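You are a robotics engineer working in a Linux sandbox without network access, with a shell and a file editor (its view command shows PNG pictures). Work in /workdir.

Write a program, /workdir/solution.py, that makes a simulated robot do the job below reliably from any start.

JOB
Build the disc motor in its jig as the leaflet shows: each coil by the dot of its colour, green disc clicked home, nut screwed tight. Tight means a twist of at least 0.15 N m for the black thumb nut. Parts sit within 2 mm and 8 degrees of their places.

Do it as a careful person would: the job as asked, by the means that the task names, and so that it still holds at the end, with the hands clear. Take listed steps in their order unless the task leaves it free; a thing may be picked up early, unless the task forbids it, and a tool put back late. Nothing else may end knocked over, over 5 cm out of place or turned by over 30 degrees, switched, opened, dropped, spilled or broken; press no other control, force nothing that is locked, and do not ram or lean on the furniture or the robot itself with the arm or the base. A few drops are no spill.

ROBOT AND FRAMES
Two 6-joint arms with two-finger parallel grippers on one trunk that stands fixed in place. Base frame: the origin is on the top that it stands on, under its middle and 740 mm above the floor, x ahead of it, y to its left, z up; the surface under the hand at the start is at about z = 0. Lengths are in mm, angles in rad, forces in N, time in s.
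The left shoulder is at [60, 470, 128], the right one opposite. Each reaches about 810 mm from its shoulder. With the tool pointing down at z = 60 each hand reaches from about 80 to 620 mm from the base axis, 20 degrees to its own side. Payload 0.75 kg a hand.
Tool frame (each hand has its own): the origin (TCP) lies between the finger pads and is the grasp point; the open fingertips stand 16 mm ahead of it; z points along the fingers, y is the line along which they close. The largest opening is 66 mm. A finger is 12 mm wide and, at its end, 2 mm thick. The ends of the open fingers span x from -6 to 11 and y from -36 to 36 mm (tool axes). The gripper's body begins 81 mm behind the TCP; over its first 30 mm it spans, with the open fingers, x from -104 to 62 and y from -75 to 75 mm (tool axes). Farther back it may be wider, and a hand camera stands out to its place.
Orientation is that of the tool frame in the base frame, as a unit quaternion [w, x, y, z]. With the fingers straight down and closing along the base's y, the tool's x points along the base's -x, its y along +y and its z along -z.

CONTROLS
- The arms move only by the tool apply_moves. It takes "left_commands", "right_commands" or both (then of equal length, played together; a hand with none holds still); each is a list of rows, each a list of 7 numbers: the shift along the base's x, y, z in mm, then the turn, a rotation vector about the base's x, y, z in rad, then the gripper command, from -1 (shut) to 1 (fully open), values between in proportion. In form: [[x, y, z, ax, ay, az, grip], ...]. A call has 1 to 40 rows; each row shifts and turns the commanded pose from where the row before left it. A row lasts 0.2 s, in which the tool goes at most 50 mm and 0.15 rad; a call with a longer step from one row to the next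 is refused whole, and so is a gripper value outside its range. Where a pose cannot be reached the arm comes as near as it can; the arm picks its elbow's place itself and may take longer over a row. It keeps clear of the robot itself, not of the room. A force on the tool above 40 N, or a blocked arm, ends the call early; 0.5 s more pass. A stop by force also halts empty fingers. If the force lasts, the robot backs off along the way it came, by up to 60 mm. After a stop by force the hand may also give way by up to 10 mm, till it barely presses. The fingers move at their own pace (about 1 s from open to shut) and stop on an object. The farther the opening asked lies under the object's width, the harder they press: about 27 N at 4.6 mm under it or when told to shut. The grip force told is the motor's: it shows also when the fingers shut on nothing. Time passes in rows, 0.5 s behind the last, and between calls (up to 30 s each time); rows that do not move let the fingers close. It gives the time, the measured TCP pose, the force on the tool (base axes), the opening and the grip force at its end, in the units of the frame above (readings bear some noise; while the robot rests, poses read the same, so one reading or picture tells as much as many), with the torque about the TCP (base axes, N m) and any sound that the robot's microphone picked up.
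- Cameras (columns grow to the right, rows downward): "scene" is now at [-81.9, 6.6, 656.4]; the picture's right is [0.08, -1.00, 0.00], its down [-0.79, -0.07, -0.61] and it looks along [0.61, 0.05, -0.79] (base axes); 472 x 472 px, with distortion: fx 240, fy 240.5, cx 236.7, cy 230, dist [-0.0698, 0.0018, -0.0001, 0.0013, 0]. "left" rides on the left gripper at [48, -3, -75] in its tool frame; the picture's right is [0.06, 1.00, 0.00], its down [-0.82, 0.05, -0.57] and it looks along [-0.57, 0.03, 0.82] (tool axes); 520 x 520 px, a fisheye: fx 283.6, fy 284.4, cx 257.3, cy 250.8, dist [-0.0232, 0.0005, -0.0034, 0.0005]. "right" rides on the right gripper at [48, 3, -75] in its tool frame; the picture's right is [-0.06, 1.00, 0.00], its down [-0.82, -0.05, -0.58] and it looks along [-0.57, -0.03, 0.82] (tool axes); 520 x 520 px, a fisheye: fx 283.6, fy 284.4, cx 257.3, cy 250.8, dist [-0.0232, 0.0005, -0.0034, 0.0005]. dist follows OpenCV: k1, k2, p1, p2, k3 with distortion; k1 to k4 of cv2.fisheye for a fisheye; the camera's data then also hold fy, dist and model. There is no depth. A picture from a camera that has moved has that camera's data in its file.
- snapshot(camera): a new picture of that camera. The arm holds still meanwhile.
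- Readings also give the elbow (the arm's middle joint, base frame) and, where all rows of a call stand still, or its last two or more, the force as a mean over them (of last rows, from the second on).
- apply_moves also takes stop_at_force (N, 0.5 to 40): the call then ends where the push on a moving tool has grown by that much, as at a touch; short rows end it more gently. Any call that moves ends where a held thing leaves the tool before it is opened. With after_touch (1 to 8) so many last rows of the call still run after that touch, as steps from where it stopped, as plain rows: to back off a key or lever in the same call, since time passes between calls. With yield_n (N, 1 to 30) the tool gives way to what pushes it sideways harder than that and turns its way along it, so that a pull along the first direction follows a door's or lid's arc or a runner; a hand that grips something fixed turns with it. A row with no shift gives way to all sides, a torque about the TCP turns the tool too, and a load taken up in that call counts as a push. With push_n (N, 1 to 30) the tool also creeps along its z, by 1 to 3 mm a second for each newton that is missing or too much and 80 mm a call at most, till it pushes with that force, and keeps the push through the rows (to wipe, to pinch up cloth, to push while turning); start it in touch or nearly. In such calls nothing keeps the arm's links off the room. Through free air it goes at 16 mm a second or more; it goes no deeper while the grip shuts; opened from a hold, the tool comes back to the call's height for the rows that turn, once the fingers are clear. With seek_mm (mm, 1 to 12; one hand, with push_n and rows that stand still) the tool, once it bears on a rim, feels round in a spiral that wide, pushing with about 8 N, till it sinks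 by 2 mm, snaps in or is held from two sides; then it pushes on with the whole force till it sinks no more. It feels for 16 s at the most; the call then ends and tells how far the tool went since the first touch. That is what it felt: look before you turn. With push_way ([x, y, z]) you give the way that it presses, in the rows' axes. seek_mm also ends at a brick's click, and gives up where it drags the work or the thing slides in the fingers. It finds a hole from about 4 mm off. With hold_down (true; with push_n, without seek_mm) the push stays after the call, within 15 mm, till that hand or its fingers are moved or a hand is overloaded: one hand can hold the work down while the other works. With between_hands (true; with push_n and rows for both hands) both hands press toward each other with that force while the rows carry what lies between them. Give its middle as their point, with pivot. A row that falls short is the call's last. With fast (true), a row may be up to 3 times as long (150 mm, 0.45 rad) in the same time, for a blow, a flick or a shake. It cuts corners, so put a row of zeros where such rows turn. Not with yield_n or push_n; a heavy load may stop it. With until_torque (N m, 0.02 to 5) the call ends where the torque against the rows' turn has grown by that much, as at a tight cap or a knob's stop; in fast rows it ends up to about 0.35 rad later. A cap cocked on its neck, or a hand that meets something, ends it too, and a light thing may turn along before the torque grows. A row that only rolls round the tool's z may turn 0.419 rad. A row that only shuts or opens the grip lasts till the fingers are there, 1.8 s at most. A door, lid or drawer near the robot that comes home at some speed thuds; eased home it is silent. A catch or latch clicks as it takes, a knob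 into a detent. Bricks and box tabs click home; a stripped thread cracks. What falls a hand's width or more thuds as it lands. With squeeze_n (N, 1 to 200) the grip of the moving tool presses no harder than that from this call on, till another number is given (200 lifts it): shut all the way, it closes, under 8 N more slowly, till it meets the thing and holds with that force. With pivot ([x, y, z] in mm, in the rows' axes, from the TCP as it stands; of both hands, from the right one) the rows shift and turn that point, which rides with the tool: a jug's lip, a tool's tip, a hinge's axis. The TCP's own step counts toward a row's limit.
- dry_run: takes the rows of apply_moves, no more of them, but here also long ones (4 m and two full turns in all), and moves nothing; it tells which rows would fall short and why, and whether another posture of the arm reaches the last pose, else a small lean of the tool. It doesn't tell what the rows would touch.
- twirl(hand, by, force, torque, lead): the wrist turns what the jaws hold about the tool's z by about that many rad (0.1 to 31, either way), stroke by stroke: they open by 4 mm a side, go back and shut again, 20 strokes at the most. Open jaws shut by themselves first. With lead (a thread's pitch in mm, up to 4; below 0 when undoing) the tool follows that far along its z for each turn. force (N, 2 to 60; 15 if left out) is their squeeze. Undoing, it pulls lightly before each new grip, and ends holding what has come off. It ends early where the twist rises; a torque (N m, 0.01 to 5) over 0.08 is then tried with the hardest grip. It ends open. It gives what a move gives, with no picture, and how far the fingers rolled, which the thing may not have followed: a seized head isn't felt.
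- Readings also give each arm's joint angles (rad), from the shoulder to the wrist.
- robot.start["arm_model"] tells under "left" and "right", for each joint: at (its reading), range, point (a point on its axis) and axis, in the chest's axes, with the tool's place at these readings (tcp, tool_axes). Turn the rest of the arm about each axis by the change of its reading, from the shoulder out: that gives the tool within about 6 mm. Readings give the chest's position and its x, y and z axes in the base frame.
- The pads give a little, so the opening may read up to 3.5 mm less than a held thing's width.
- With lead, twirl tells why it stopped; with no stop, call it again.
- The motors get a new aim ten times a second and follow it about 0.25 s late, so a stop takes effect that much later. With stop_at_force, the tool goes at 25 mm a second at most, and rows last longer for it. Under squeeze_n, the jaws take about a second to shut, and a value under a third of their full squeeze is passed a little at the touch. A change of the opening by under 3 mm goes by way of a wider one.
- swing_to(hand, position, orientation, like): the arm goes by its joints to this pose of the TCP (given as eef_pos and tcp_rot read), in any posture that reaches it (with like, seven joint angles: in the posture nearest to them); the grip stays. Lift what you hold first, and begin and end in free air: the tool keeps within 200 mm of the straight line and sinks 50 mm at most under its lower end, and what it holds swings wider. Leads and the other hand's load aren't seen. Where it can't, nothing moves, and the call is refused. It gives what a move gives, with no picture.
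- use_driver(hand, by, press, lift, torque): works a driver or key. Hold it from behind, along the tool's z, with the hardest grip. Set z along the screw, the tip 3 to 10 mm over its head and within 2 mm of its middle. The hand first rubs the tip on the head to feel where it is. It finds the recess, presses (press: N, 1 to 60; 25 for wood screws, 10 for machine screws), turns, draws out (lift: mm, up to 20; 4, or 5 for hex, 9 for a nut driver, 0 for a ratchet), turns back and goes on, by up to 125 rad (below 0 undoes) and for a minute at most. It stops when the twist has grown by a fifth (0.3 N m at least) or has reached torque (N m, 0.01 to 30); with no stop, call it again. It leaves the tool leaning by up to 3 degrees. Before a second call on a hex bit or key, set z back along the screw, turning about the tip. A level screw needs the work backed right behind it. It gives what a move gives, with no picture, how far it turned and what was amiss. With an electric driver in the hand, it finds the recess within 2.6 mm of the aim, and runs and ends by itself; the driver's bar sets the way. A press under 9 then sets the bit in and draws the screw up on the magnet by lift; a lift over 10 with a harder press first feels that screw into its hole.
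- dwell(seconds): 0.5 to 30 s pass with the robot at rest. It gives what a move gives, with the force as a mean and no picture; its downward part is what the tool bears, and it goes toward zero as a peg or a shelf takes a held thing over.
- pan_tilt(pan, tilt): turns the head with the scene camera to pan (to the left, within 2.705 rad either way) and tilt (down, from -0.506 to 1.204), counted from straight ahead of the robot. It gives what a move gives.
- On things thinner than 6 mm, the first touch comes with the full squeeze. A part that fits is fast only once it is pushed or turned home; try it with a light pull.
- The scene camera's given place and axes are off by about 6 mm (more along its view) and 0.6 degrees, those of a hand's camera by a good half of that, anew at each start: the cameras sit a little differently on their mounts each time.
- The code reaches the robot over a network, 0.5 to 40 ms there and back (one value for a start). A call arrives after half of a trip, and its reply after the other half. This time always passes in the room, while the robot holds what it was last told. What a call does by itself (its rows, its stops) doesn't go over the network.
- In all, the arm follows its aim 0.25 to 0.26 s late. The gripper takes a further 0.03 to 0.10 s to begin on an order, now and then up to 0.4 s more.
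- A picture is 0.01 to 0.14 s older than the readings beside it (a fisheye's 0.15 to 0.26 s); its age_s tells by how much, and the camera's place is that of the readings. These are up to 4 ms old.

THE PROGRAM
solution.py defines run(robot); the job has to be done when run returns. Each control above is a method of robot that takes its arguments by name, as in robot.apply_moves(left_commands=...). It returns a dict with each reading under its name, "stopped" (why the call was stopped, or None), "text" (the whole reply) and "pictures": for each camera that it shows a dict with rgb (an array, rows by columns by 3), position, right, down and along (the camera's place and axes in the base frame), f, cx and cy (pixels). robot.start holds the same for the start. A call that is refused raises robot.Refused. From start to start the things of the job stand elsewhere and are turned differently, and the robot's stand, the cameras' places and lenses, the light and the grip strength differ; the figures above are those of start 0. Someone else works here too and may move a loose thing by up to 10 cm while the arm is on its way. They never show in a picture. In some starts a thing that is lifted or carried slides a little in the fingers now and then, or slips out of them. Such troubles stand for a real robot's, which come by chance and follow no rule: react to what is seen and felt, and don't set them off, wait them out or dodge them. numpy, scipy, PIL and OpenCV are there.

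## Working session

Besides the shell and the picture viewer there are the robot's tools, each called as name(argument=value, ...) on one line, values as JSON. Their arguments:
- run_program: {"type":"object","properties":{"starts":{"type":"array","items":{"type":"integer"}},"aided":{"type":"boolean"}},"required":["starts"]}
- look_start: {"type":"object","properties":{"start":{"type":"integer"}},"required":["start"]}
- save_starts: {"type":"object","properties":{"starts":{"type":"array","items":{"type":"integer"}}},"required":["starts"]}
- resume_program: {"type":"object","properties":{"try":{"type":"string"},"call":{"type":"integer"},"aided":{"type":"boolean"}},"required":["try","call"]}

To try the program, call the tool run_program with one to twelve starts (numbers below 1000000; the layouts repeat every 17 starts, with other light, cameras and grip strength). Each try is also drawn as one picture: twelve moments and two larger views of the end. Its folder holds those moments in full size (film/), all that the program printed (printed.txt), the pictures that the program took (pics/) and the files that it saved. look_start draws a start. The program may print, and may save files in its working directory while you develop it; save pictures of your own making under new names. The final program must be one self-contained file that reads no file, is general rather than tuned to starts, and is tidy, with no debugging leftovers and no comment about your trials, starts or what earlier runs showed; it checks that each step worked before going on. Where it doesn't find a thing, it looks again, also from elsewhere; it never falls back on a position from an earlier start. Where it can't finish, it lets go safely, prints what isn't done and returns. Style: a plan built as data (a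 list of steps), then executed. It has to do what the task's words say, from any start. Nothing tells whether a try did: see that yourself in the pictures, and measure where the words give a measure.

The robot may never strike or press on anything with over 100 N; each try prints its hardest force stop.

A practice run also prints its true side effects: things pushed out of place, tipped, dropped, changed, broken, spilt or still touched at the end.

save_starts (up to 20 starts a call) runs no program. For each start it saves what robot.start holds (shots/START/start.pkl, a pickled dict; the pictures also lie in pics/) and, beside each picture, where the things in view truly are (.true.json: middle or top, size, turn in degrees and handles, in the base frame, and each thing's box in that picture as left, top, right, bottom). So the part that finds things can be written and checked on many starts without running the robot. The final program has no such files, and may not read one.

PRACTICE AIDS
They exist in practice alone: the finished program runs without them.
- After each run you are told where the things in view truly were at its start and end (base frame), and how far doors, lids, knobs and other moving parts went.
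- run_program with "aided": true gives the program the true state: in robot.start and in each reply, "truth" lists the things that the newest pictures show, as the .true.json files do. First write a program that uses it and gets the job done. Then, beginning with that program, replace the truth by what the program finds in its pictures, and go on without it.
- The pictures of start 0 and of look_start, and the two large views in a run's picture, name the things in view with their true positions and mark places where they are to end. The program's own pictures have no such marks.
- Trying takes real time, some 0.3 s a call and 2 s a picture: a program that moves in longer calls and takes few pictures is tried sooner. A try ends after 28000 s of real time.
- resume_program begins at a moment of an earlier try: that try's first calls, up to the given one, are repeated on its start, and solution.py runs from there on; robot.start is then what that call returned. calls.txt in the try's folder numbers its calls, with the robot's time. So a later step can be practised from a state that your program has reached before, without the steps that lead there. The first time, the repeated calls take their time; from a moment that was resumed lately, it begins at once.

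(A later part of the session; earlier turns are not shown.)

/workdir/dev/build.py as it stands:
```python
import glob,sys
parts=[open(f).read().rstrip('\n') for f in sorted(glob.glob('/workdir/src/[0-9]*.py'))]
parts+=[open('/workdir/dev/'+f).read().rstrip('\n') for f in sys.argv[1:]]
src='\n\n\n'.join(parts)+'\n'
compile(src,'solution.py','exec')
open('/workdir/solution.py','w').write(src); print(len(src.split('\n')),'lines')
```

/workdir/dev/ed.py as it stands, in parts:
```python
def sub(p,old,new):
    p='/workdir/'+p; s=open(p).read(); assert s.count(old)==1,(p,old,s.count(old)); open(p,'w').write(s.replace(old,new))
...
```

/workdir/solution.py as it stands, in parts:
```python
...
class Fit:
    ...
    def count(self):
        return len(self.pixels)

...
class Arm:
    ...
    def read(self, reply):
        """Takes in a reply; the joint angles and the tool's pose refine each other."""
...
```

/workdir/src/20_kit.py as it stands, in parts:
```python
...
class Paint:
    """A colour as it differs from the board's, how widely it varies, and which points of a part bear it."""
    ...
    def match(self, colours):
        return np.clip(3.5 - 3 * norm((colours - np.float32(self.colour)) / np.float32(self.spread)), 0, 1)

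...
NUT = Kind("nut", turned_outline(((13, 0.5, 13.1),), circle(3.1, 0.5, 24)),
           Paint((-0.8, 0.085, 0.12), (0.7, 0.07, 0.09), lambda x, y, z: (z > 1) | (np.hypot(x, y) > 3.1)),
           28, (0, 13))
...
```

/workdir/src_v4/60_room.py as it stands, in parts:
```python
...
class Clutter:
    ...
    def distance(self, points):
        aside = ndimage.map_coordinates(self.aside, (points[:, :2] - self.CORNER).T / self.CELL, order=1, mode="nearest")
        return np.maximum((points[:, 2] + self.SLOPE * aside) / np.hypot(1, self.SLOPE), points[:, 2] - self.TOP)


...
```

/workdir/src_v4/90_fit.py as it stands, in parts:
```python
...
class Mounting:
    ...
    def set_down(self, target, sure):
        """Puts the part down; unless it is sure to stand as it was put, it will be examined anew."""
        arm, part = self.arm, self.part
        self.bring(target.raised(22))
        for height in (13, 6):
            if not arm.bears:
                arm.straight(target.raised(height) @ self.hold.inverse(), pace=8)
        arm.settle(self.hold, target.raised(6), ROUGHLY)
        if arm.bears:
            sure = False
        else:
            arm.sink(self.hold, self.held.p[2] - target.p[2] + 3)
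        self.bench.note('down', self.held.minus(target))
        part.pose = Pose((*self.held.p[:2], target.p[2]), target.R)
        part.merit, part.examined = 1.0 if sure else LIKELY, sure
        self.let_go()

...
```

```bash
cd /workdir && cat src/90_fit.py
```

```text
# ---------------------------------------------------------------- mounting a part

ROUGHLY = np.array([1.2, 1.2, 4, 0.025, 0.025, 0.03])
CLOSELY = np.array([0.7, 0.7, 2.5, 0.02, 0.02, 0.025])
FINELY = np.array([0.4, 0.4, 2.2, 0.014, 0.014, 0.016])
CARRIES_PER_STEP = 14
WRIST_DRAG = 0.05
NUT_TORQUE = 0.26
NUT_PITCH = 1.0
NUT_TRAVEL = 6.0
NUT_STROKES = 14


def differs(pose, other):
    change = pose.minus(other)
    return norm(change[:3]) > 4 or norm(change[3:]) > 5 * DEG


class Mounting:
    """The work on one step of the plan."""

    def __init__(self, bench, step):
        self.bench, self.step, self.kind = bench, step, step.kind
        self.goal = Goal(step.seat, evenly(2 if step.kind.keyed else 24), step.entry + 12, True, step.kind is NUT)
        self.arm = self.part = self.hold = self.first_hold = None
        self.failed_grasps = []
        self.thread_left = NUT_TRAVEL

    def carry_out(self):
        trouble = Setback("it could not be brought into a good grip")
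        for _ in range(CARRIES_PER_STEP):
            parts = self.bench.find(self.kind)
            try:
                if self.carry([part for part in parts if outside_box(part.middle, JIG_HALF) < 0] or parts):
                    self.part.pose, self.part.merit, self.part.mounted = self.step.seat, 1.0, True
                    return
            except Setback as setback:
                self.bench.note('SETBACK', str(setback))
                trouble = setback
                self.recover()
        raise trouble

    def carry(self, parts):
        """Moves the handiest part once: onto its seat if it can be held for that, else to a better place."""
        move, self.part = min(((self.move_for(part), part) for part in parts), key=lambda pair: pair[0].cost)
        if self.step.fastening == "rest" and self.step.seats(self.part.pose):
            return True
        if not move.arm:
            raise Setback("there is no way to take it as it lies")
        self.arm, guided = move.arm, self.step.guides(self.part.pose)
        self.arm.heard_snap = False
        self.bench.note('==', self.kind.name, move.arm.side, move.cost, 'slant', 180 - move.hold.tilt / DEG, move.final, self.part.middle, move.target.p)
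        if not self.approach(move):
            self.bench.note('SETBACK other way round')
            return False
        self.take(move)
        if guided:
            self.arm.press(self.hold, 10)
        else:
            move = self.lift(move)
            if not move.final:
                self.set_down(move.target, sure=not move.makeshift and self.part.pose.tilt < 20 * DEG)
                return False
            self.thread_on(move.target)
        {"rest": self.release, "click": self.click, "screw": self.screw}[self.step.fastening]()
        return True

    def move_for(self, part):
        step, planner = self.step, self.planner(part)
        if not step.guides(part.pose):
            return planner.next_move(part.pose, self.goal)
        if step.fastening != "rest":
            part.pose = step.seat.raised(max(step.offset(part.pose)[2], 0))
        return planner.carries(planner.picks(part.pose), self.goal)

    def planner(self, part):
        return Planner(self.bench.arms, self.bench.obstacles(part), self.kind, self.failed_grasps)

    @property
    def held(self):
        return self.arm.tool @ self.hold

    def recover(self):
        """Sets the part down if it is still held; else lifts the hand clear and looks at the place."""
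        if self.hold:
            with suppress(Setback):
                self.check_grip()
                self.arm.rise(20)
                self.inspect()
                move = self.planner(self.part).put_aside(Move(0, self.arm, self.hold), self.part.middle)
                self.set_down(move.target or self.after_slide(self.part.pose, self.first_hold), sure=False)
                return
        place = self.part.middle
        if self.hold:
            place = self.held.p
            with suppress(Setback):
                self.let_go()
        self.bench.lose(self.part, place)
        self.bench.look_over(self.bench.lost_at[self.kind][-1], 200)

    @property
    def hover(self):
        """How far the hand stays above its grasp while it looks at the part."""
        if self.kind.small:
            return np.ptp(self.part.pose.outer(self.kind.skin)[:, 2]) + 16
        return np.ptp(self.kind.grip_levels) + 18

    def approach(self, move):
        """Looks at the part from just above it; tells whether it lies the way round that the move counts on."""
        bench, arm, part = self.bench, self.arm, self.part
        bench.make_way(arm)
        arm.grip = move.opening
        bench.travel(arm, part.pose.raised(self.hover) @ move.hold.inverse(), rest=2)
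        search = Search(arm.picture(), bench.obstacles(part), bench.blockers(part))
        seen = search.confirm(self.kind, part.pose)
        bench.note('hover', seen.pose.minus(part.pose), seen.merit, view=search.view, kind=self.kind, hold=arm.tool.inverse() @ seen.pose)
        if seen.merit < PRESENT:
            raise Setback("it is no longer where it was seen")
        part.pose = way_round(self.kind, seen.pose, [search], margin=6)
        return not differs(part.pose, seen.pose)

    def take(self, move):
        """Goes down round the part and grips it."""
        def short():
            return (arm.tool @ move.hold).p[2] - part.pose.p[2]

        bench, arm, part = self.bench, self.arm, self.part
        self.failed_grasps.append(part.pose @ move.hold.inverse())
        arm.settle(move.hold, part.pose.raised(self.hover - 8), ROUGHLY)
        arm.straight(part.pose.raised(5) @ move.hold.inverse(), pace=6)
        arm.settle(move.hold, part.pose.raised(5), CLOSELY)
        for _ in range(2):
            if short() > -0.5 and not arm.bears:
                arm.sink(move.hold, min(short(), 7) + 2)
        bench.note('at part', (arm.tool @ move.hold).minus(part.pose))
        if short() > 5:
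            raise Setback("the fingers do not get down beside it")
        self.hold = self.first_hold = arm.tool.inverse() @ part.pose
        arm.set_grip(0)
        self.check_grip()
        self.failed_grasps.pop()

    def lift(self, move):
        """Lifts the part; if it sits otherwise in the fingers than planned, the carry is planned anew."""
        self.arm.rise(22)
        self.inspect()
        if not differs(self.hold, move.hold):
            return move
        anew = self.planner(self.part).next_move(self.part.pose, self.goal, Move(0, self.arm, self.hold))
        if anew.arm and not move.makeshift:
            return anew
        if move.final:
            raise Setback("there is no way to go on with it as it is held")
        return Move(0, target=self.after_slide(move.target, move.hold), makeshift=True)

    def after_slide(self, target, hold):
        """Where the part comes down if the hand makes for the target as it would have with an earlier hold."""
        pose = target @ hold.inverse() @ self.hold
        return pose.raised(self.kind.lowest(target) - self.kind.lowest(pose))

    def check_grip(self):
        if abs(self.arm.opening + 2.5 - self.kind.width_in(self.hold)) > 6:
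            raise Setback("it is not between the fingers")

    def inspect(self):
        """Sees how the part sits in the fingers."""
        self.check_grip()
        view = self.arm.picture()
        fit = Search(view, self.bench.obstacles(self.part)).in_fingers(self.kind, self.arm.tool, self.hold)
        self.bench.note('held', (self.arm.tool.inverse() @ fit.pose).minus(self.hold), fit.support, self.arm.opening, view=view, kind=self.kind, hold=self.arm.tool.inverse() @ fit.pose)
        if fit.support > PRESENT:
            self.hold = self.arm.tool.inverse() @ fit.pose
        return view

    def bring(self, target):
        self.bench.travel(self.arm, target @ self.hold.inverse(), self.hold.outer(self.kind.skin), self.part, rest=2)
        return self.inspect()

    def let_go(self):
        arm, self.hold = self.arm, None
        arm.press(FINGERTIPS, 0)
        arm.set_grip(arm.opening + 9)
        arm.rise(32)

    def set_down(self, target, sure):
        """Puts the part down; unless it is sure to stand as it was put, it will be examined anew."""
        arm, part, hold = self.arm, self.part, self.hold
        self.bring(target.raised(22))
        if differs(self.hold, hold):
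            target, sure = self.after_slide(target, hold), False
        for height in (13, 6):
            if not arm.bears:
                arm.straight(target.raised(height) @ self.hold.inverse(), pace=8)
        arm.settle(self.hold, target.raised(6), ROUGHLY)
        if arm.bears:
            sure = False
        else:
            arm.sink(self.hold, self.held.p[2] - target.p[2] + 3)
        self.bench.note('down', self.held.minus(target))
        part.pose = Pose((*self.held.p[:2], target.p[2]), target.R)
        part.merit, part.examined = 1.0 if sure else LIKELY, sure
        self.let_go()

    def thread_on(self, seat):
        """Slides the held part over its post or the shaft, as far down as it goes freely."""
        def check_hold():
            if differs(self.hold, taken):
                raise Setback("it slid in the fingers")

        bench, arm, entry, taken = self.bench, self.arm, self.step.entry, self.hold
        for _ in range(3):
            view = self.bring(seat.raised(entry + 12))
            check_hold()
            if self.kind.keyed:
                blockers = [*bench.blockers(self.part), Part(self.kind, self.held).blocker]
                bench.sight_stator(arm, view, Pose(), 0.5, blockers)
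            arm.straight(seat.raised(entry + 5) @ self.hold.inverse(), pace=6)
            arm.settle(self.hold, seat.raised(entry + 5), FINELY)
            bench.note('settled', self.held.minus(seat))
            if self.slide_down(seat):
                return
            arm.rise(self.step.mouth + 10 - self.held.p[2])
            check_hold()
        raise Setback("it does not go down to its seat")

    def slide_down(self, seat):
        """Goes down stage by stage, and feels round for the way on wherever the part bears before it is guided."""
        def height():
            self.bench.note('   at', self.held.minus(seat))
            return self.held.p[2] - seat.p[2]

        arm, step, level, seeks = self.arm, self.step, self.step.entry, 2
        arm.sink(self.hold, height() - level + 6)
        while (now := height()) > 3 and not arm.heard_snap:
            if now < level - 2.5 and step.fastening != "screw":
                if now > 11:
                    arm.straight(seat.raised(max(now - 12, 5)) @ self.hold.inverse(), pace=5, free=False)
                else:
                    arm.sink(self.hold, now + 2)
            elif now < step.guided:
                break
            elif seeks:
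                seeks -= 1
                arm.seek(3)
                self.bench.note('SEEK', extra(arm.reply))
                self.check_grip()
            else:
                return False
            level = now
        arm.press(self.hold, 6)
        self.inspect()
        return arm.heard_snap or height() < step.guided + 1 and self.held.tilt < 14 * DEG

    def click(self):
        """Presses till the snap is heard; a disc that is home already shows that by its height."""
        for force in (10, 16, 24):
            self.arm.press(self.hold, force)
            self.bench.note('click', force, self.arm.heard_snap, self.held.p)
            if self.arm.heard_snap:
                break
        home = self.arm.heard_snap or self.held.p[2] < self.step.seat.p[2] + 1
        self.let_go()
        if not home:
            raise Setback("it does not click home")

    def screw(self):
        """Turns the nut down stroke by stroke, till it is at the end of its thread and withstands the twist."""
        arm, foot = self.arm, np.array([*self.held.p[:2], self.step.seat.p[2]])
        self.part.pose, self.hold, drags = self.held, None, [WRIST_DRAG]
        for _ in range(NUT_STROKES):
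            start, wanted = arm.q[5], NUT_TORQUE + np.mean(drags)
            firm = arm.wind(wanted) > 0.85 * wanted
            self.bench.note('stroke', firm, arm.q[5] - start, arm.twist, arm.tool.outer(TIP * UP), 180 - arm.tool.tilt / DEG, arm.opening, arm.reply['time'])
            self.thread_left = max(self.thread_left - NUT_PITCH * (arm.q[5] - start) / (2 * np.pi), 0)
            if firm and self.thread_left < 1.5:
                self.let_go()
                return
            arm.press(FINGERTIPS, 0)
            arm.set_grip(self.kind.grip_width + 24)
            arm.roll(-STROKE_END - arm.q[5], 0.4)
            drags.append(-arm.twist)
            upright = leaning(heading(-arm.tool.R[:, 0]), 0)
            arm.settle(Pose(TIP * UP), Pose(foot + self.thread_left * UP, upright), CLOSELY)
            self.bench.note('centred', drags[-1], arm.tool.outer(TIP * UP), arm.reply['time'])
            arm.set_grip(0)
            if arm.opening < self.kind.grip_width - 6:
                break
        self.let_go()
        raise Setback("it does not tighten")

    def release(self):
        """Lets go, and sees that the part stays on its seat; in doubt, looks from other sides as well."""
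        def shows_it_seated(view):
            search = Search(view, bench.obstacles(part), bench.blockers(part))
            seen = max((search.confirm(self.kind, seat.raised(height), 1.5) for height in np.arange(0, 21, 2.5)),
                       key=lambda seen: seen.merit - 0.005 * seen.pose.p[2])
            bench.note('check', seen.pose.minus(seat), seen.merit, view=view, kind=self.kind, hold=self.arm.tool.inverse() @ seen.pose)
            return seen.merit > PRESENT and self.step.seats(way_round(self.kind, seen.pose, [search]))

        bench, part, seat = self.bench, self.part, self.step.seat
        part.pose = seat
        self.let_go()
        further_views = (bench.look_at(self.arm, part.middle, 150, swing * DEG) for swing in (-50, 50))
        if not (shows_it_seated(self.arm.picture()) or any(map(shows_it_seated, further_views))):
            raise Setback("it is not on its seat")


def run(robot):
    bench, pending = Bench(robot), list(PLAN)
    try:
        bench.set_up()
        while pending:
            Mounting(bench, pending[0]).carry_out()
            pending.pop(0)
        print("The motor is built and its nut is tight.")
    except Setback as setback:
        print(f"Stopped at the {pending[0].kind.name}: {setback}.")
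        print("Not done:", ", ".join(step.kind.name for step in pending))
    for arm in bench.arms:
        with suppress(Setback):
            bench.park(arm)
```

```bash
cd /workdir && python - <<'E'
exec(open('dev/ed.py').read())
sub('src/20_kit.py','Paint((-0.8, 0.085, 0.12), (0.7, 0.07, 0.09)','Paint((-1.05, 0.085, 0.12), (0.95, 0.07, 0.09)')
sub('src/60_room.py','''        aside = ndimage.map_coordinates(self.aside, (points[:, :2] - self.CORNER).T / self.CELL, order=1, mode="nearest")
''','''        cells = (points[:, :2] - self.CORNER).T / self.CELL
        aside = ndimage.map_coordinates(self.aside, cells, order=1, mode="nearest")
''')
E
cat > dev/clean.py <<'E'
import glob,re,sys
parts=[open(f).read().rstrip('\n') for f in sorted(glob.glob('/workdir/src/[0-9]*.py'))]
src='\n\n\n'.join(parts)+'\n'
src=''.join(l for l in src.splitlines(True) if not re.match(r'\s*(self\.bench|bench|self)\.note\(',l))
old='''        bench, arm, part = self.bench, self.arm, self.part
        self.failed_grasps.append'''
assert src.count(old)==1
src=src.replace(old,'''        arm, part = self.arm, self.part
        self.failed_grasps.append''')
compile(src,'solution.py','exec')
out=sys.argv[1] if len(sys.argv)>1 else '/workdir/solution.py'
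open(out,'w').write(src); print(len(src.split('\n')),'lines; longest',max(map(len,src.split('\n'))))
E
python dev/clean.py /tmp/clean.py; python -m pyflakes /tmp/clean.py 2>&1 | head; python dev/build.py log.py; cp -r src src_v5
```

```text
1988 lines; longest 119
python3.13: No module named pyflakes
2085 lines
```

run_program(starts=[115,116,117,118,119,120,121,122,123,124,125,126])

```text
start 115: the program ran to its end; ended at 782 s after 480 calls; force stops 0; side effects: none; picture: runs/036_start115/film.png
truly, at the start (base frame, mm): red motor coil middle [458.0, 31.0, 25.0], turned 50.0 degrees; yellow motor coil middle [268.0, 88.0, 25.0], turned -123.0 degrees; blue motor coil middle [359.0, 45.0, 25.0], turned -90.0 degrees; red motor coil middle [342.0, 133.0, 25.0], turned 4.0 degrees; yellow motor coil middle [232.0, -42.0, 25.0], turned 180.0 degrees; blue motor coil middle [464.0, 84.0, 25.0], turned 14.0 degrees; steel thrust bearing middle [462.0, 153.0, 20.0], turned -16.0 degrees; motor rotor middle [362.0, -231.0, 32.0], turned -16.0 degrees; brass collar middle [191.0, 107.0, 5.0], turned 78.0 degrees; green contact disc middle [203.0, -258.0, 18.0], turned 38.0 degrees; black thumb nut middle [403.0, 196.0, 22.0], turned -137.0 degrees; blue work shirt middle [326.0, 388.0, 44.0], its own corners (two of the hem, then the upper outer ends) [[233.0, 380.0, 3.0], [336.0, 405.0, 2.0], [245.0, 264.0, 12.0], [258.0, 447.0, 1.0]], the middle of its top edge [434.0, 356.0, 5.0], 12% lying open; motor stator middle [359.0, -75.0, 58.0], turned -90.0 degrees; motor board middle [359.0, -75.0, 12.0], turned -90.0 degrees; motor leaflet middle [623.0, -87.0, 133.0], turned -91.0 degrees
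truly, at the end (base frame, mm): red motor coil middle [359.0, -115.0, 35.0], turned 90.0 degrees; yellow motor coil middle [393.0, -95.0, 35.0], turned -30.0 degrees; blue motor coil middle [324.0, -95.0, 35.0], turned 30.0 degrees; motor rotor middle [359.0, -75.0, 65.0], turned -7.0 degrees; brass collar middle [358.0, -75.0, 87.0], turned 60.0 degrees; green contact disc middle [359.0, -75.0, 51.0], turned 112.0 degrees; black thumb nut middle [359.0, -75.0, 99.0], turned -176.0 degrees; blue work shirt middle [326.0, 388.0, 44.0], its own corners (two of the hem, then the upper outer ends) [[233.0, 380.0, 3.0], [336.0, 405.0, 2.0], [245.0, 264.0, 12.0], [258.0, 447.0, 1.0]], the middle of its top edge [434.0, 356.0, 5.0], 12% lying open; grey work shirt middle [338.0, -521.0, 46.0], its own corners (two of the hem, then the upper outer ends) [[433.0, -563.0, 2.0], [404.0, -545.0, 2.0], [435.0, -482.0, 31.0], [433.0, -494.0, 4.0]], the middle of its top edge [280.0, -499.0, 80.0], 12% lying open; motor stator middle [359.0, -75.0, 58.0], turned -90.0 degrees; motor board middle [359.0, -75.0, 12.0], turned -90.0 degrees
The motor is built and its nut is tight.
1650 s; 80 it slid in the fingers ; seeks 4

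start 116: the program ran to its end; ended at 741 s after 472 calls; force stops 0; side effects: none; picture: runs/036_start116/film.png
truly, at the start (base frame, mm): red motor coil middle [445.0, 32.0, 25.0], turned 116.0 degrees; yellow motor coil middle [249.0, 96.0, 25.0], turned 46.0 degrees; blue motor coil middle [359.0, 45.0, 25.0], turned -90.0 degrees; red motor coil middle [374.0, 87.0, 25.0], turned 165.0 degrees; yellow motor coil middle [241.0, -19.0, 25.0], turned -111.0 degrees; blue motor coil middle [480.0, 107.0, 25.0], turned 67.0 degrees; steel thrust bearing middle [414.0, 220.0, 5.0], turned -79.0 degrees; motor rotor middle [374.0, -308.0, 32.0], turned 169.0 degrees; brass collar middle [200.0, 118.0, 5.0], turned -4.0 degrees; green contact disc middle [209.0, -227.0, 19.0], turned 117.0 degrees; black thumb nut middle [457.0, 173.0, 22.0], turned -26.0 degrees; motor stator middle [359.0, -75.0, 58.0], turned -90.0 degrees; motor board middle [359.0, -75.0, 12.0], turned -90.0 degrees; blue work shirt middle [325.0, 388.0, 44.0], its own corners (two of the hem, then the upper outer ends) [[233.0, 380.0, 3.0], [336.0, 406.0, 2.0], [245.0, 264.0, 12.0], [258.0, 447.0, 1.0]], the middle of its top edge [434.0, 356.0, 5.0], 12% lying open; motor leaflet middle [617.0, -35.0, 133.0], turned -91.0 degrees
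truly, at the end (base frame, mm): red motor coil middle [359.0, -35.0, 35.0], turned 90.0 degrees; red motor coil middle [359.0, -115.0, 35.0], turned -90.0 degrees; yellow motor coil middle [393.0, -95.0, 35.0], turned -30.0 degrees; blue motor coil middle [324.0, -95.0, 35.0], turned 30.0 degrees; motor rotor middle [358.0, -76.0, 65.0], turned -147.0 degrees; brass collar middle [358.0, -75.0, 87.0], turned 24.0 degrees; green contact disc middle [358.0, -75.0, 51.0], turned -153.0 degrees; black thumb nut middle [358.0, -75.0, 99.0], turned -45.0 degrees; blue work shirt middle [325.0, 388.0, 44.0], its own corners (two of the hem, then the upper outer ends) [[233.0, 380.0, 3.0], [336.0, 406.0, 2.0], [245.0, 264.0, 12.0], [258.0, 447.0, 1.0]], the middle of its top edge [434.0, 356.0, 5.0], 12% lying open; grey work shirt middle [338.0, -521.0, 46.0], its own corners (two of the hem, then the upper outer ends) [[433.0, -563.0, 2.0], [404.0, -545.0, 2.0], [435.0, -481.0, 31.0], [433.0, -494.0, 4.0]], the middle of its top edge [280.0, -499.0, 80.0], 12% lying open; motor stator middle [358.0, -75.0, 58.0], turned -90.0 degrees; motor board middle [359.0, -75.0, 12.0], turned -90.0 degrees
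The motor is built and its nut is tight.
1592 s;  ; seeks 4

start 117: the program ran to its end; ended at 771 s after 451 calls; force stops 0; side effects: none; picture: runs/036_start117/film.png
truly, at the start (base frame, mm): red motor coil middle [429.0, 45.0, 25.0], turned -90.0 degrees; yellow motor coil middle [194.0, 80.0, 10.0], turned 40.0 degrees; blue motor coil middle [359.0, 45.0, 25.0], turned -90.0 degrees; red motor coil middle [380.0, 99.0, 25.0], turned 50.0 degrees; yellow motor coil middle [303.0, 64.0, 25.0], turned 163.0 degrees; blue motor coil middle [429.0, 105.0, 25.0], turned -90.0 degrees; steel thrust bearing middle [262.0, -18.0, 20.0], turned -52.0 degrees; motor rotor middle [431.0, -240.0, 32.0], turned -90.0 degrees; brass collar middle [476.0, 39.0, 20.0], turned -124.0 degrees; green contact disc middle [231.0, -238.0, 22.0], turned -138.0 degrees; black thumb nut middle [400.0, 156.0, 22.0], turned -25.0 degrees; motor stator middle [359.0, -75.0, 58.0], turned -90.0 degrees; motor board middle [359.0, -75.0, 12.0], turned -90.0 degrees; motor leaflet middle [619.0, -72.0, 133.0], turned -88.0 degrees; blue work shirt middle [326.0, 388.0, 44.0], its own corners (two of the hem, then the upper outer ends) [[233.0, 380.0, 3.0], [336.0, 405.0, 2.0], [245.0, 264.0, 12.0], [258.0, 447.0, 1.0]], the middle of its top edge [434.0, 356.0, 5.0], 12% lying open
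truly, at the end (base frame, mm): red motor coil middle [359.0, -115.0, 35.0], turned -91.0 degrees; yellow motor coil middle [393.0, -96.0, 35.0], turned 150.0 degrees; blue motor coil middle [324.0, -95.0, 35.0], turned -150.0 degrees; motor rotor middle [359.0, -76.0, 65.0], turned -75.0 degrees; brass collar middle [359.0, -76.0, 87.0], turned -130.0 degrees; green contact disc middle [359.0, -76.0, 51.0], turned -139.0 degrees; black thumb nut middle [359.0, -76.0, 99.0], turned -32.0 degrees; blue work shirt middle [326.0, 388.0, 44.0], its own corners (two of the hem, then the upper outer ends) [[233.0, 380.0, 3.0], [336.0, 405.0, 2.0], [245.0, 264.0, 12.0], [258.0, 447.0, 1.0]], the middle of its top edge [434.0, 356.0, 5.0], 12% lying open; grey work shirt middle [338.0, -521.0, 46.0], its own corners (two of the hem, then the upper outer ends) [[433.0, -563.0, 2.0], [404.0, -545.0, 2.0], [435.0, -482.0, 31.0], [433.0, -494.0, 4.0]], the middle of its top edge [280.0, -499.0, 80.0], 12% lying open; motor stator middle [359.0, -76.0, 58.0], turned -90.0 degrees; motor board middle [359.0, -75.0, 12.0], turned -90.0 degrees
The motor is built and its nut is tight.
1640 s; 125 it is no longer where it was ; seeks 6

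start 118: the program ran to its end; ended at 788 s after 495 calls; force stops 0; side effects: none; picture: runs/036_start118/film.png
truly, at the start (base frame, mm): red motor coil middle [457.0, 32.0, 25.0], turned 141.0 degrees; yellow motor coil middle [234.0, 123.0, 25.0], turned 169.0 degrees; blue motor coil middle [346.0, 73.0, 25.0], turned -156.0 degrees; red motor coil middle [362.0, 130.0, 25.0], turned -73.0 degrees; yellow motor coil middle [238.0, 55.0, 25.0], turned -71.0 degrees; blue motor coil middle [429.0, 105.0, 25.0], turned -90.0 degrees; steel thrust bearing middle [374.0, 179.0, 20.0], turned 54.0 degrees; motor rotor middle [431.0, -240.0, 32.0], turned -90.0 degrees; brass collar middle [240.0, -42.0, 20.0], turned 92.0 degrees; green contact disc middle [205.0, -243.0, 18.0], turned -159.0 degrees; black thumb nut middle [478.0, 218.0, 7.0], turned 100.0 degrees; motor stator middle [359.0, -75.0, 58.0], turned -90.0 degrees; motor board middle [359.0, -75.0, 12.0], turned -90.0 degrees; blue work shirt middle [325.0, 388.0, 44.0], its own corners (two of the hem, then the upper outer ends) [[233.0, 380.0, 3.0], [336.0, 406.0, 2.0], [245.0, 264.0, 12.0], [258.0, 447.0, 1.0]], the middle of its top edge [434.0, 356.0, 5.0], 12% lying open; motor leaflet middle [629.0, -120.0, 133.0], turned -91.0 degrees
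truly, at the end (base frame, mm): red motor coil middle [358.0, -36.0, 35.0], turned 90.0 degrees; yellow motor coil middle [324.0, -55.0, 35.0], turned 151.0 degrees; red motor coil middle [359.0, -115.0, 35.0], turned -90.0 degrees; yellow motor coil middle [394.0, -95.0, 35.0], turned -30.0 degrees; blue motor coil middle [324.0, -95.0, 35.0], turned -150.0 degrees; motor rotor middle [359.0, -75.0, 65.0], turned -60.0 degrees; brass collar middle [359.0, -75.0, 87.0], turned 75.0 degrees; green contact disc middle [359.0, -75.0, 51.0], turned -69.0 degrees; black thumb nut middle [359.0, -75.0, 99.0], turned 106.0 degrees; blue work shirt middle [325.0, 388.0, 44.0], its own corners (two of the hem, then the upper outer ends) [[233.0, 380.0, 3.0], [336.0, 406.0, 2.0], [245.0, 264.0, 12.0], [258.0, 447.0, 1.0]], the middle of its top edge [434.0, 356.0, 5.0], 12% lying open; grey work shirt middle [338.0, -521.0, 46.0], its own corners (two of the hem, then the upper outer ends) [[433.0, -563.0, 2.0], [404.0, -545.0, 2.0], [435.0, -481.0, 31.0], [433.0, -494.0, 4.0]], the middle of its top edge [280.0, -499.0, 80.0], 12% lying open; motor stator middle [359.0, -75.0, 58.0], turned -90.0 degrees; motor board middle [359.0, -75.0, 12.0], turned -90.0 degrees
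The motor is built and its nut is tight.
1589 s;  ; seeks 2

start 119: the program ran to its end; ended at 732 s after 429 calls; force stops 0; side effects: none; picture: runs/036_start119/film.png
truly, at the start (base frame, mm): red motor coil middle [470.0, 120.0, 25.0], turned 106.0 degrees; yellow motor coil middle [316.0, 190.0, 25.0], turned -45.0 degrees; blue motor coil middle [359.0, 145.0, 25.0], turned -90.0 degrees; red motor coil middle [359.0, 205.0, 25.0], turned -90.0 degrees; yellow motor coil middle [261.0, 52.0, 25.0], turned -68.0 degrees; blue motor coil middle [403.0, 206.0, 25.0], turned -55.0 degrees; steel thrust bearing middle [248.0, 160.0, 20.0], turned -72.0 degrees; motor rotor middle [452.0, -204.0, 32.0], turned -172.0 degrees; green contact disc middle [251.0, -198.0, 22.0], turned -105.0 degrees; black thumb nut middle [452.0, 278.0, 22.0], turned -38.0 degrees; motor stator middle [359.0, 25.0, 58.0], turned -90.0 degrees; motor board middle [359.0, 25.0, 12.0], turned -90.0 degrees; blue work shirt middle [326.0, 488.0, 44.0], its own corners (two of the hem, then the upper outer ends) [[233.0, 480.0, 3.0], [336.0, 505.0, 2.0], [245.0, 364.0, 12.0], [258.0, 547.0, 1.0]], the middle of its top edge [434.0, 456.0, 5.0], 12% lying open; motor leaflet middle [629.0, 25.0, 133.0], turned -90.0 degrees
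truly, at the end (base frame, mm): red motor coil middle [358.0, -15.0, 35.0], turned 89.0 degrees; yellow motor coil middle [393.0, 5.0, 35.0], turned -30.0 degrees; blue motor coil middle [324.0, 6.0, 35.0], turned 29.0 degrees; motor rotor middle [359.0, 26.0, 65.0], turned -157.0 degrees; brass collar middle [358.0, 26.0, 87.0], turned 145.0 degrees; green contact disc middle [359.0, 26.0, 51.0], turned 172.0 degrees; black thumb nut middle [359.0, 26.0, 99.0], turned -1.0 degrees; grey work shirt middle [338.0, -421.0, 46.0], its own corners (two of the hem, then the upper outer ends) [[433.0, -463.0, 2.0], [404.0, -445.0, 2.0], [435.0, -382.0, 31.0], [433.0, -394.0, 4.0]], the middle of its top edge [280.0, -399.0, 80.0], 12% lying open; blue work shirt middle [326.0, 488.0, 44.0], its own corners (two of the hem, then the upper outer ends) [[233.0, 480.0, 3.0], [336.0, 505.0, 2.0], [245.0, 364.0, 12.0], [258.0, 547.0, 1.0]], the middle of its top edge [434.0, 456.0, 5.0], 12% lying open
The motor is built and its nut is tight.
1590 s;  ; seeks 2

start 120: the program ran to its end; ended at 793 s after 456 calls; force stops 0; side effects: none; picture: runs/036_start120/film.png
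truly, at the start (base frame, mm): red motor coil middle [429.0, 45.0, 25.0], turned -90.0 degrees; yellow motor coil middle [250.0, 120.0, 25.0], turned 80.0 degrees; blue motor coil middle [383.0, 58.0, 25.0], turned -108.0 degrees; red motor coil middle [308.0, 138.0, 25.0], turned 105.0 degrees; yellow motor coil middle [231.0, 9.0, 25.0], turned -82.0 degrees; blue motor coil middle [429.0, 105.0, 25.0], turned -90.0 degrees; steel thrust bearing middle [404.0, 209.0, 12.0], turned -174.0 degrees; motor rotor middle [366.0, -245.0, 33.0], turned 94.0 degrees; brass collar middle [521.0, -32.0, 5.0], turned -166.0 degrees; green contact disc middle [189.0, -260.0, 16.0], turned -139.0 degrees; black thumb nut middle [447.0, 219.0, 7.0], turned 6.0 degrees; blue work shirt middle [326.0, 388.0, 44.0], its own corners (two of the hem, then the upper outer ends) [[233.0, 380.0, 3.0], [336.0, 405.0, 2.0], [245.0, 264.0, 12.0], [258.0, 447.0, 1.0]], the middle of its top edge [434.0, 356.0, 5.0], 12% lying open; motor stator middle [359.0, -75.0, 58.0], turned -90.0 degrees; motor board middle [359.0, -75.0, 12.0], turned -90.0 degrees; motor leaflet middle [629.0, -75.0, 133.0], turned -90.0 degrees
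truly, at the end (base frame, mm): red motor coil middle [358.0, -116.0, 35.0], turned -90.0 degrees; yellow motor coil middle [324.0, -55.0, 35.0], turned 149.0 degrees; blue motor coil middle [324.0, -95.0, 35.0], turned -149.0 degrees; red motor coil middle [359.0, -36.0, 35.0], turned 90.0 degrees; yellow motor coil middle [393.0, -96.0, 35.0], turned 150.0 degrees; motor rotor middle [359.0, -76.0, 65.0], turned 108.0 degrees; brass collar middle [358.0, -75.0, 87.0], turned -121.0 degrees; green contact disc middle [358.0, -76.0, 51.0], turned -52.0 degrees; black thumb nut middle [358.0, -76.0, 99.0], turned 83.0 degrees; blue work shirt middle [326.0, 388.0, 44.0], its own corners (two of the hem, then the upper outer ends) [[233.0, 380.0, 3.0], [336.0, 405.0, 2.0], [245.0, 264.0, 12.0], [258.0, 447.0, 1.0]], the middle of its top edge [434.0, 356.0, 5.0], 12% lying open; grey work shirt middle [338.0, -521.0, 46.0], its own corners (two of the hem, then the upper outer ends) [[433.0, -563.0, 2.0], [404.0, -545.0, 2.0], [435.0, -482.0, 31.0], [433.0, -494.0, 4.0]], the middle of its top edge [280.0, -499.0, 80.0], 12% lying open; motor stator middle [358.0, -76.0, 58.0], turned -90.0 degrees; motor board middle [359.0, -75.0, 12.0], turned -90.0 degrees
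The motor is built and its nut is tight.
1677 s;  ; seeks 4

start 121: the program ran to its end; ended at 862 s after 520 calls; force stops 0; side effects: none; picture: runs/036_start121/film.png
truly, at the start (base frame, mm): red motor coil middle [407.0, 62.0, 25.0], turned -13.0 degrees; yellow motor coil middle [302.0, 82.0, 25.0], turned 94.0 degrees; blue motor coil middle [329.0, 33.0, 25.0], turned -170.0 degrees; red motor coil middle [330.0, 124.0, 25.0], turned 95.0 degrees; yellow motor coil middle [196.0, 47.0, 12.0], turned -100.0 degrees; blue motor coil middle [429.0, 105.0, 25.0], turned -90.0 degrees; steel thrust bearing middle [204.0, -140.0, 5.0], turned 62.0 degrees; motor rotor middle [456.0, -307.0, 32.0], turned -87.0 degrees; brass collar middle [202.0, -9.0, 5.0], turned 146.0 degrees; green contact disc middle [287.0, -240.0, 22.0], turned -90.0 degrees; black thumb nut middle [429.0, 170.0, 22.0], turned -90.0 degrees; motor stator middle [359.0, -75.0, 58.0], turned -90.0 degrees; motor board middle [359.0, -75.0, 12.0], turned -90.0 degrees; blue work shirt middle [325.0, 388.0, 44.0], its own corners (two of the hem, then the upper outer ends) [[233.0, 380.0, 3.0], [336.0, 406.0, 2.0], [245.0, 264.0, 12.0], [258.0, 447.0, 1.0]], the middle of its top edge [434.0, 356.0, 5.0], 12% lying open; motor leaflet middle [626.0, -7.0, 133.0], turned -91.0 degrees; grey work shirt middle [338.0, -521.0, 46.0], its own corners (two of the hem, then the upper outer ends) [[433.0, -563.0, 2.0], [404.0, -545.0, 2.0], [435.0, -481.0, 31.0], [433.0, -494.0, 4.0]], the middle of its top edge [280.0, -499.0, 80.0], 12% lying open
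truly, at the end (base frame, mm): red motor coil middle [359.0, -35.0, 35.0], turned -90.0 degrees; yellow motor coil middle [393.0, -95.0, 35.0], turned 151.0 degrees; red motor coil middle [359.0, -115.0, 35.0], turned 89.0 degrees; blue motor coil middle [324.0, -94.0, 35.0], turned -149.0 degrees; motor rotor middle [359.0, -75.0, 65.0], turned -71.0 degrees; brass collar middle [359.0, -75.0, 87.0], turned -169.0 degrees; green contact disc middle [359.0, -75.0, 51.0], turned -91.0 degrees; black thumb nut middle [359.0, -75.0, 99.0], turned -151.0 degrees; blue work shirt middle [325.0, 388.0, 44.0], its own corners (two of the hem, then the upper outer ends) [[233.0, 380.0, 3.0], [336.0, 406.0, 2.0], [245.0, 264.0, 12.0], [258.0, 447.0, 1.0]], the middle of its top edge [434.0, 356.0, 5.0], 12% lying open; grey work shirt middle [338.0, -521.0, 46.0], its own corners (two of the hem, then the upper outer ends) [[433.0, -563.0, 2.0], [404.0, -545.0, 2.0], [435.0, -481.0, 31.0], [433.0, -494.0, 4.0]], the middle of its top edge [280.0, -499.0, 80.0], 12% lying open; motor stator middle [359.0, -75.0, 58.0], turned -90.0 degrees; motor board middle [359.0, -75.0, 12.0], turned -90.0 degrees
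The motor is built and its nut is tight.
1709 s;  ; seeks 2

start 122: the program ran to its end; ended at 756 s after 457 calls; force stops 0; side effects: none; picture: runs/036_start122/film.png
truly, at the start (base frame, mm): red motor coil middle [423.0, -2.0, 25.0], turned -94.0 degrees; yellow motor coil middle [256.0, 116.0, 25.0], turned -70.0 degrees; blue motor coil middle [321.0, 32.0, 25.0], turned 96.0 degrees; red motor coil middle [312.0, 82.0, 25.0], turned 136.0 degrees; yellow motor coil middle [177.0, 46.0, 25.0], turned 142.0 degrees; blue motor coil middle [357.0, 137.0, 25.0], turned 31.0 degrees; steel thrust bearing middle [171.0, 114.0, 20.0], turned 27.0 degrees; motor rotor middle [378.0, -306.0, 32.0], turned -138.0 degrees; brass collar middle [215.0, -1.0, 20.0], turned -35.0 degrees; green contact disc middle [179.0, -284.0, 22.0], turned 101.0 degrees; black thumb nut middle [427.0, 172.0, 22.0], turned -147.0 degrees; motor stator middle [309.0, -75.0, 58.0], turned -90.0 degrees; motor board middle [309.0, -75.0, 12.0], turned -90.0 degrees; blue work shirt middle [276.0, 388.0, 44.0], its own corners (two of the hem, then the upper outer ends) [[183.0, 380.0, 3.0], [286.0, 406.0, 2.0], [195.0, 264.0, 12.0], [208.0, 447.0, 1.0]], the middle of its top edge [384.0, 356.0, 5.0], 12% lying open; motor leaflet middle [579.0, -51.0, 133.0], turned -92.0 degrees
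truly, at the end (base frame, mm): red motor coil middle [308.0, -115.0, 35.0], turned -90.0 degrees; yellow motor coil middle [343.0, -96.0, 35.0], turned 150.0 degrees; blue motor coil middle [274.0, -95.0, 35.0], turned 30.0 degrees; motor rotor middle [309.0, -75.0, 65.0], turned -104.0 degrees; brass collar middle [308.0, -75.0, 87.0], turned 12.0 degrees; green contact disc middle [309.0, -75.0, 51.0], turned 162.0 degrees; black thumb nut middle [309.0, -75.0, 99.0], turned -163.0 degrees; blue work shirt middle [276.0, 388.0, 44.0], its own corners (two of the hem, then the upper outer ends) [[183.0, 380.0, 3.0], [286.0, 406.0, 2.0], [195.0, 264.0, 12.0], [208.0, 447.0, 1.0]], the middle of its top edge [384.0, 356.0, 5.0], 12% lying open; grey work shirt middle [288.0, -521.0, 46.0], its own corners (two of the hem, then the upper outer ends) [[383.0, -563.0, 2.0], [354.0, -545.0, 2.0], [385.0, -481.0, 31.0], [383.0, -494.0, 4.0]], the middle of its top edge [230.0, -499.0, 80.0], 12% lying open; motor stator middle [309.0, -75.0, 58.0], turned -90.0 degrees; motor board middle [309.0, -75.0, 12.0], turned -90.0 degrees
The motor is built and its nut is tight.
1592 s; 161 it is no longer where it was ; seeks 4

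start 123: the program ran to its end; ended at 903 s after 530 calls; force stops 0; side effects: none; picture: runs/036_start123/film.png
truly, at the start (base frame, mm): red motor coil middle [393.0, 59.0, 25.0], turned 73.0 degrees; yellow motor coil middle [199.0, 126.0, 25.0], turned -18.0 degrees; blue motor coil middle [309.0, 45.0, 25.0], turned -90.0 degrees; red motor coil middle [268.0, 179.0, 25.0], turned 159.0 degrees; yellow motor coil middle [154.0, 41.0, 16.0], turned -179.0 degrees; blue motor coil middle [398.0, 108.0, 25.0], turned -18.0 degrees; steel thrust bearing middle [140.0, -140.0, 5.0], turned -13.0 degrees; motor rotor middle [375.0, -303.0, 33.0], turned -164.0 degrees; brass collar middle [249.0, 95.0, 20.0], turned -6.0 degrees; green contact disc middle [192.0, -285.0, 22.0], turned -69.0 degrees; black thumb nut middle [352.0, 237.0, 7.0], turned 15.0 degrees; motor stator middle [309.0, -75.0, 58.0], turned -90.0 degrees; motor board middle [309.0, -75.0, 12.0], turned -90.0 degrees; motor leaflet middle [575.0, -86.0, 133.0], turned -92.0 degrees; blue work shirt middle [275.0, 388.0, 44.0], its own corners (two of the hem, then the upper outer ends) [[183.0, 380.0, 3.0], [286.0, 406.0, 2.0], [195.0, 264.0, 12.0], [208.0, 447.0, 1.0]], the middle of its top edge [384.0, 356.0, 5.0], 12% lying open
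truly, at the end (base frame, mm): red motor coil middle [308.0, -116.0, 35.0], turned 90.0 degrees; yellow motor coil middle [343.0, -96.0, 35.0], turned -30.0 degrees; red motor coil middle [308.0, -35.0, 35.0], turned 90.0 degrees; yellow motor coil middle [274.0, -55.0, 35.0], turned -30.0 degrees; blue motor coil middle [274.0, -96.0, 35.0], turned -150.0 degrees; motor rotor middle [309.0, -76.0, 65.0], turned -135.0 degrees; brass collar middle [309.0, -76.0, 87.0], turned -15.0 degrees; green contact disc middle [309.0, -75.0, 51.0], turned -8.0 degrees; black thumb nut middle [309.0, -75.0, 99.0], turned 76.0 degrees; blue work shirt middle [275.0, 388.0, 44.0], its own corners (two of the hem, then the upper outer ends) [[183.0, 380.0, 3.0], [286.0, 406.0, 2.0], [195.0, 264.0, 12.0], [208.0, 447.0, 1.0]], the middle of its top edge [384.0, 356.0, 5.0], 12% lying open; grey work shirt middle [288.0, -521.0, 46.0], its own corners (two of the hem, then the upper outer ends) [[383.0, -563.0, 2.0], [354.0, -545.0, 2.0], [385.0, -481.0, 31.0], [383.0, -494.0, 4.0]], the middle of its top edge [230.0, -499.0, 80.0], 12% lying open; motor stator middle [309.0, -75.0, 58.0], turned -90.0 degrees; motor board middle [309.0, -75.0, 12.0], turned -90.0 degrees
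The motor is built and its nut is tight.
1747 s; 296 it is no longer where it was ; seeks 2

start 124: the program ran to its end; ended at 883 s after 530 calls; force stops 0; side effects: none; picture: runs/036_start124/film.png
truly, at the start (base frame, mm): red motor coil middle [454.0, 8.0, 25.0], turned -164.0 degrees; yellow motor coil middle [228.0, 140.0, 25.0], turned -174.0 degrees; blue motor coil middle [379.0, 36.0, 25.0], turned 17.0 degrees; red motor coil middle [332.0, 97.0, 25.0], turned 162.0 degrees; yellow motor coil middle [289.0, 45.0, 25.0], turned -90.0 degrees; blue motor coil middle [404.0, 81.0, 25.0], turned -109.0 degrees; steel thrust bearing middle [475.0, 161.0, 20.0], turned 3.0 degrees; motor rotor middle [353.0, -268.0, 32.0], turned 81.0 degrees; brass collar middle [198.0, 187.0, 5.0], turned -141.0 degrees; green contact disc middle [202.0, -235.0, 18.0], turned -89.0 degrees; black thumb nut middle [472.0, 246.0, 7.0], turned -71.0 degrees; motor stator middle [359.0, -75.0, 58.0], turned -90.0 degrees; motor board middle [359.0, -75.0, 12.0], turned -90.0 degrees; blue work shirt middle [326.0, 388.0, 44.0], its own corners (two of the hem, then the upper outer ends) [[233.0, 380.0, 3.0], [336.0, 405.0, 2.0], [245.0, 264.0, 12.0], [258.0, 447.0, 1.0]], the middle of its top edge [434.0, 356.0, 5.0], 12% lying open; motor leaflet middle [622.0, -79.0, 133.0], turned -87.0 degrees
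truly, at the end (base frame, mm): red motor coil middle [358.0, -115.0, 35.0], turned -90.0 degrees; yellow motor coil middle [324.0, -55.0, 35.0], turned -30.0 degrees; yellow motor coil middle [393.0, -95.0, 35.0], turned -29.0 degrees; blue motor coil middle [324.0, -95.0, 35.0], turned -150.0 degrees; motor rotor middle [359.0, -76.0, 65.0], turned 96.0 degrees; brass collar middle [359.0, -76.0, 87.0], turned 131.0 degrees; green contact disc middle [358.0, -75.0, 51.0], turned -4.0 degrees; black thumb nut middle [358.0, -75.0, 99.0], turned -112.0 degrees; blue work shirt middle [326.0, 388.0, 44.0], its own corners (two of the hem, then the upper outer ends) [[233.0, 380.0, 3.0], [336.0, 405.0, 2.0], [245.0, 264.0, 12.0], [258.0, 447.0, 1.0]], the middle of its top edge [434.0, 356.0, 5.0], 12% lying open; grey work shirt middle [338.0, -521.0, 46.0], its own corners (two of the hem, then the upper outer ends) [[433.0, -563.0, 2.0], [404.0, -545.0, 2.0], [435.0, -482.0, 31.0], [433.0, -494.0, 4.0]], the middle of its top edge [280.0, -499.0, 80.0], 12% lying open; motor stator middle [358.0, -75.0, 58.0], turned -90.0 degrees; motor board middle [359.0, -75.0, 12.0], turned -90.0 degrees
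The motor is built and its nut is tight.
1722 s; 57 it slid in the fingers; 213 it slid in the fingers; 327 it slid in the fingers ; seeks 3

start 125: the program ran to its end; ended at 762 s after 461 calls; force stops 0; side effects: none; picture: runs/036_start125/film.png
truly, at the start (base frame, mm): red motor coil middle [429.0, 45.0, 25.0], turned -90.0 degrees; yellow motor coil middle [322.0, 92.0, 25.0], turned -58.0 degrees; blue motor coil middle [359.0, 45.0, 25.0], turned -90.0 degrees; red motor coil middle [382.0, 125.0, 25.0], turned -14.0 degrees; yellow motor coil middle [235.0, 60.0, 25.0], turned 4.0 degrees; blue motor coil middle [472.0, 84.0, 25.0], turned -170.0 degrees; steel thrust bearing middle [233.0, 193.0, 20.0], turned 71.0 degrees; motor rotor middle [195.0, -34.0, 27.0], turned 78.0 degrees; brass collar middle [518.0, 204.0, 5.0], turned 122.0 degrees; green contact disc middle [337.0, -269.0, 22.0], turned -147.0 degrees; black thumb nut middle [461.0, 153.0, 22.0], turned -172.0 degrees; motor stator middle [359.0, -75.0, 58.0], turned -90.0 degrees; motor board middle [359.0, -75.0, 12.0], turned -90.0 degrees; motor leaflet middle [615.0, -104.0, 133.0], turned -90.0 degrees; blue work shirt middle [325.0, 388.0, 44.0], its own corners (two of the hem, then the upper outer ends) [[233.0, 380.0, 3.0], [336.0, 406.0, 2.0], [245.0, 264.0, 12.0], [258.0, 447.0, 1.0]], the middle of its top edge [434.0, 356.0, 5.0], 12% lying open
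truly, at the end (base frame, mm): red motor coil middle [358.0, -115.0, 35.0], turned -90.0 degrees; yellow motor coil middle [393.0, -95.0, 35.0], turned 150.0 degrees; blue motor coil middle [324.0, -95.0, 35.0], turned -150.0 degrees; motor rotor middle [359.0, -74.0, 65.0], turned 3.0 degrees; brass collar middle [359.0, -75.0, 87.0], turned 63.0 degrees; green contact disc middle [359.0, -75.0, 51.0], turned -132.0 degrees; black thumb nut middle [359.0, -75.0, 99.0], turned 131.0 degrees; blue work shirt middle [325.0, 388.0, 44.0], its own corners (two of the hem, then the upper outer ends) [[233.0, 380.0, 3.0], [336.0, 406.0, 2.0], [245.0, 264.0, 12.0], [258.0, 447.0, 1.0]], the middle of its top edge [434.0, 356.0, 5.0], 12% lying open; grey work shirt middle [338.0, -521.0, 46.0], its own corners (two of the hem, then the upper outer ends) [[433.0, -563.0, 2.0], [404.0, -545.0, 2.0], [435.0, -481.0, 31.0], [433.0, -494.0, 4.0]], the middle of its top edge [280.0, -499.0, 80.0], 12% lying open; motor stator middle [359.0, -75.0, 58.0], turned -90.0 degrees; motor board middle [359.0, -75.0, 12.0], turned -90.0 degrees
The motor is built and its nut is tight.
1647 s; 233 it is no longer where it was ; seeks 5

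start 126: the program ran to its end; ended at 706 s after 428 calls; force stops 0; side effects: none; picture: runs/036_start126/film.png
truly, at the start (base frame, mm): red motor coil middle [409.0, 14.0, 25.0], turned 50.0 degrees; yellow motor coil middle [204.0, 129.0, 25.0], turned 90.0 degrees; blue motor coil middle [355.0, 45.0, 25.0], turned -173.0 degrees; red motor coil middle [286.0, 102.0, 25.0], turned 57.0 degrees; yellow motor coil middle [211.0, -3.0, 25.0], turned 77.0 degrees; blue motor coil middle [428.0, 122.0, 25.0], turned 155.0 degrees; steel thrust bearing middle [187.0, -45.0, 20.0], turned 89.0 degrees; motor rotor middle [381.0, -240.0, 32.0], turned -90.0 degrees; brass collar middle [225.0, 177.0, 20.0], turned -15.0 degrees; green contact disc middle [173.0, -242.0, 22.0], turned -108.0 degrees; black thumb nut middle [382.0, 194.0, 22.0], turned 47.0 degrees; motor stator middle [309.0, -75.0, 58.0], turned -90.0 degrees; motor board middle [309.0, -75.0, 12.0], turned -90.0 degrees; motor leaflet middle [569.0, -73.0, 133.0], turned -88.0 degrees; blue work shirt middle [276.0, 388.0, 44.0], its own corners (two of the hem, then the upper outer ends) [[183.0, 380.0, 3.0], [286.0, 406.0, 2.0], [195.0, 264.0, 12.0], [208.0, 447.0, 1.0]], the middle of its top edge [384.0, 356.0, 5.0], 12% lying open
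truly, at the end (base frame, mm): red motor coil middle [308.0, -115.0, 35.0], turned 90.0 degrees; yellow motor coil middle [343.0, -96.0, 35.0], turned 150.0 degrees; blue motor coil middle [274.0, -95.0, 35.0], turned 30.0 degrees; motor rotor middle [308.0, -76.0, 65.0], turned -60.0 degrees; brass collar middle [308.0, -76.0, 87.0], turned -87.0 degrees; green contact disc middle [309.0, -75.0, 51.0], turned -47.0 degrees; black thumb nut middle [309.0, -75.0, 99.0], turned 6.0 degrees; blue work shirt middle [276.0, 388.0, 44.0], its own corners (two of the hem, then the upper outer ends) [[183.0, 380.0, 3.0], [286.0, 406.0, 2.0], [195.0, 264.0, 12.0], [208.0, 447.0, 1.0]], the middle of its top edge [384.0, 356.0, 5.0], 12% lying open; grey work shirt middle [288.0, -521.0, 46.0], its own corners (two of the hem, then the upper outer ends) [[383.0, -563.0, 2.0], [354.0, -545.0, 2.0], [385.0, -481.0, 31.0], [383.0, -494.0, 4.0]], the middle of its top edge [230.0, -499.0, 80.0], 12% lying open; motor stator middle [309.0, -75.0, 58.0], turned -90.0 degrees; motor board middle [309.0, -75.0, 12.0], turned -90.0 degrees
The motor is built and its nut is tight.
1551 s;  ; seeks 1
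```

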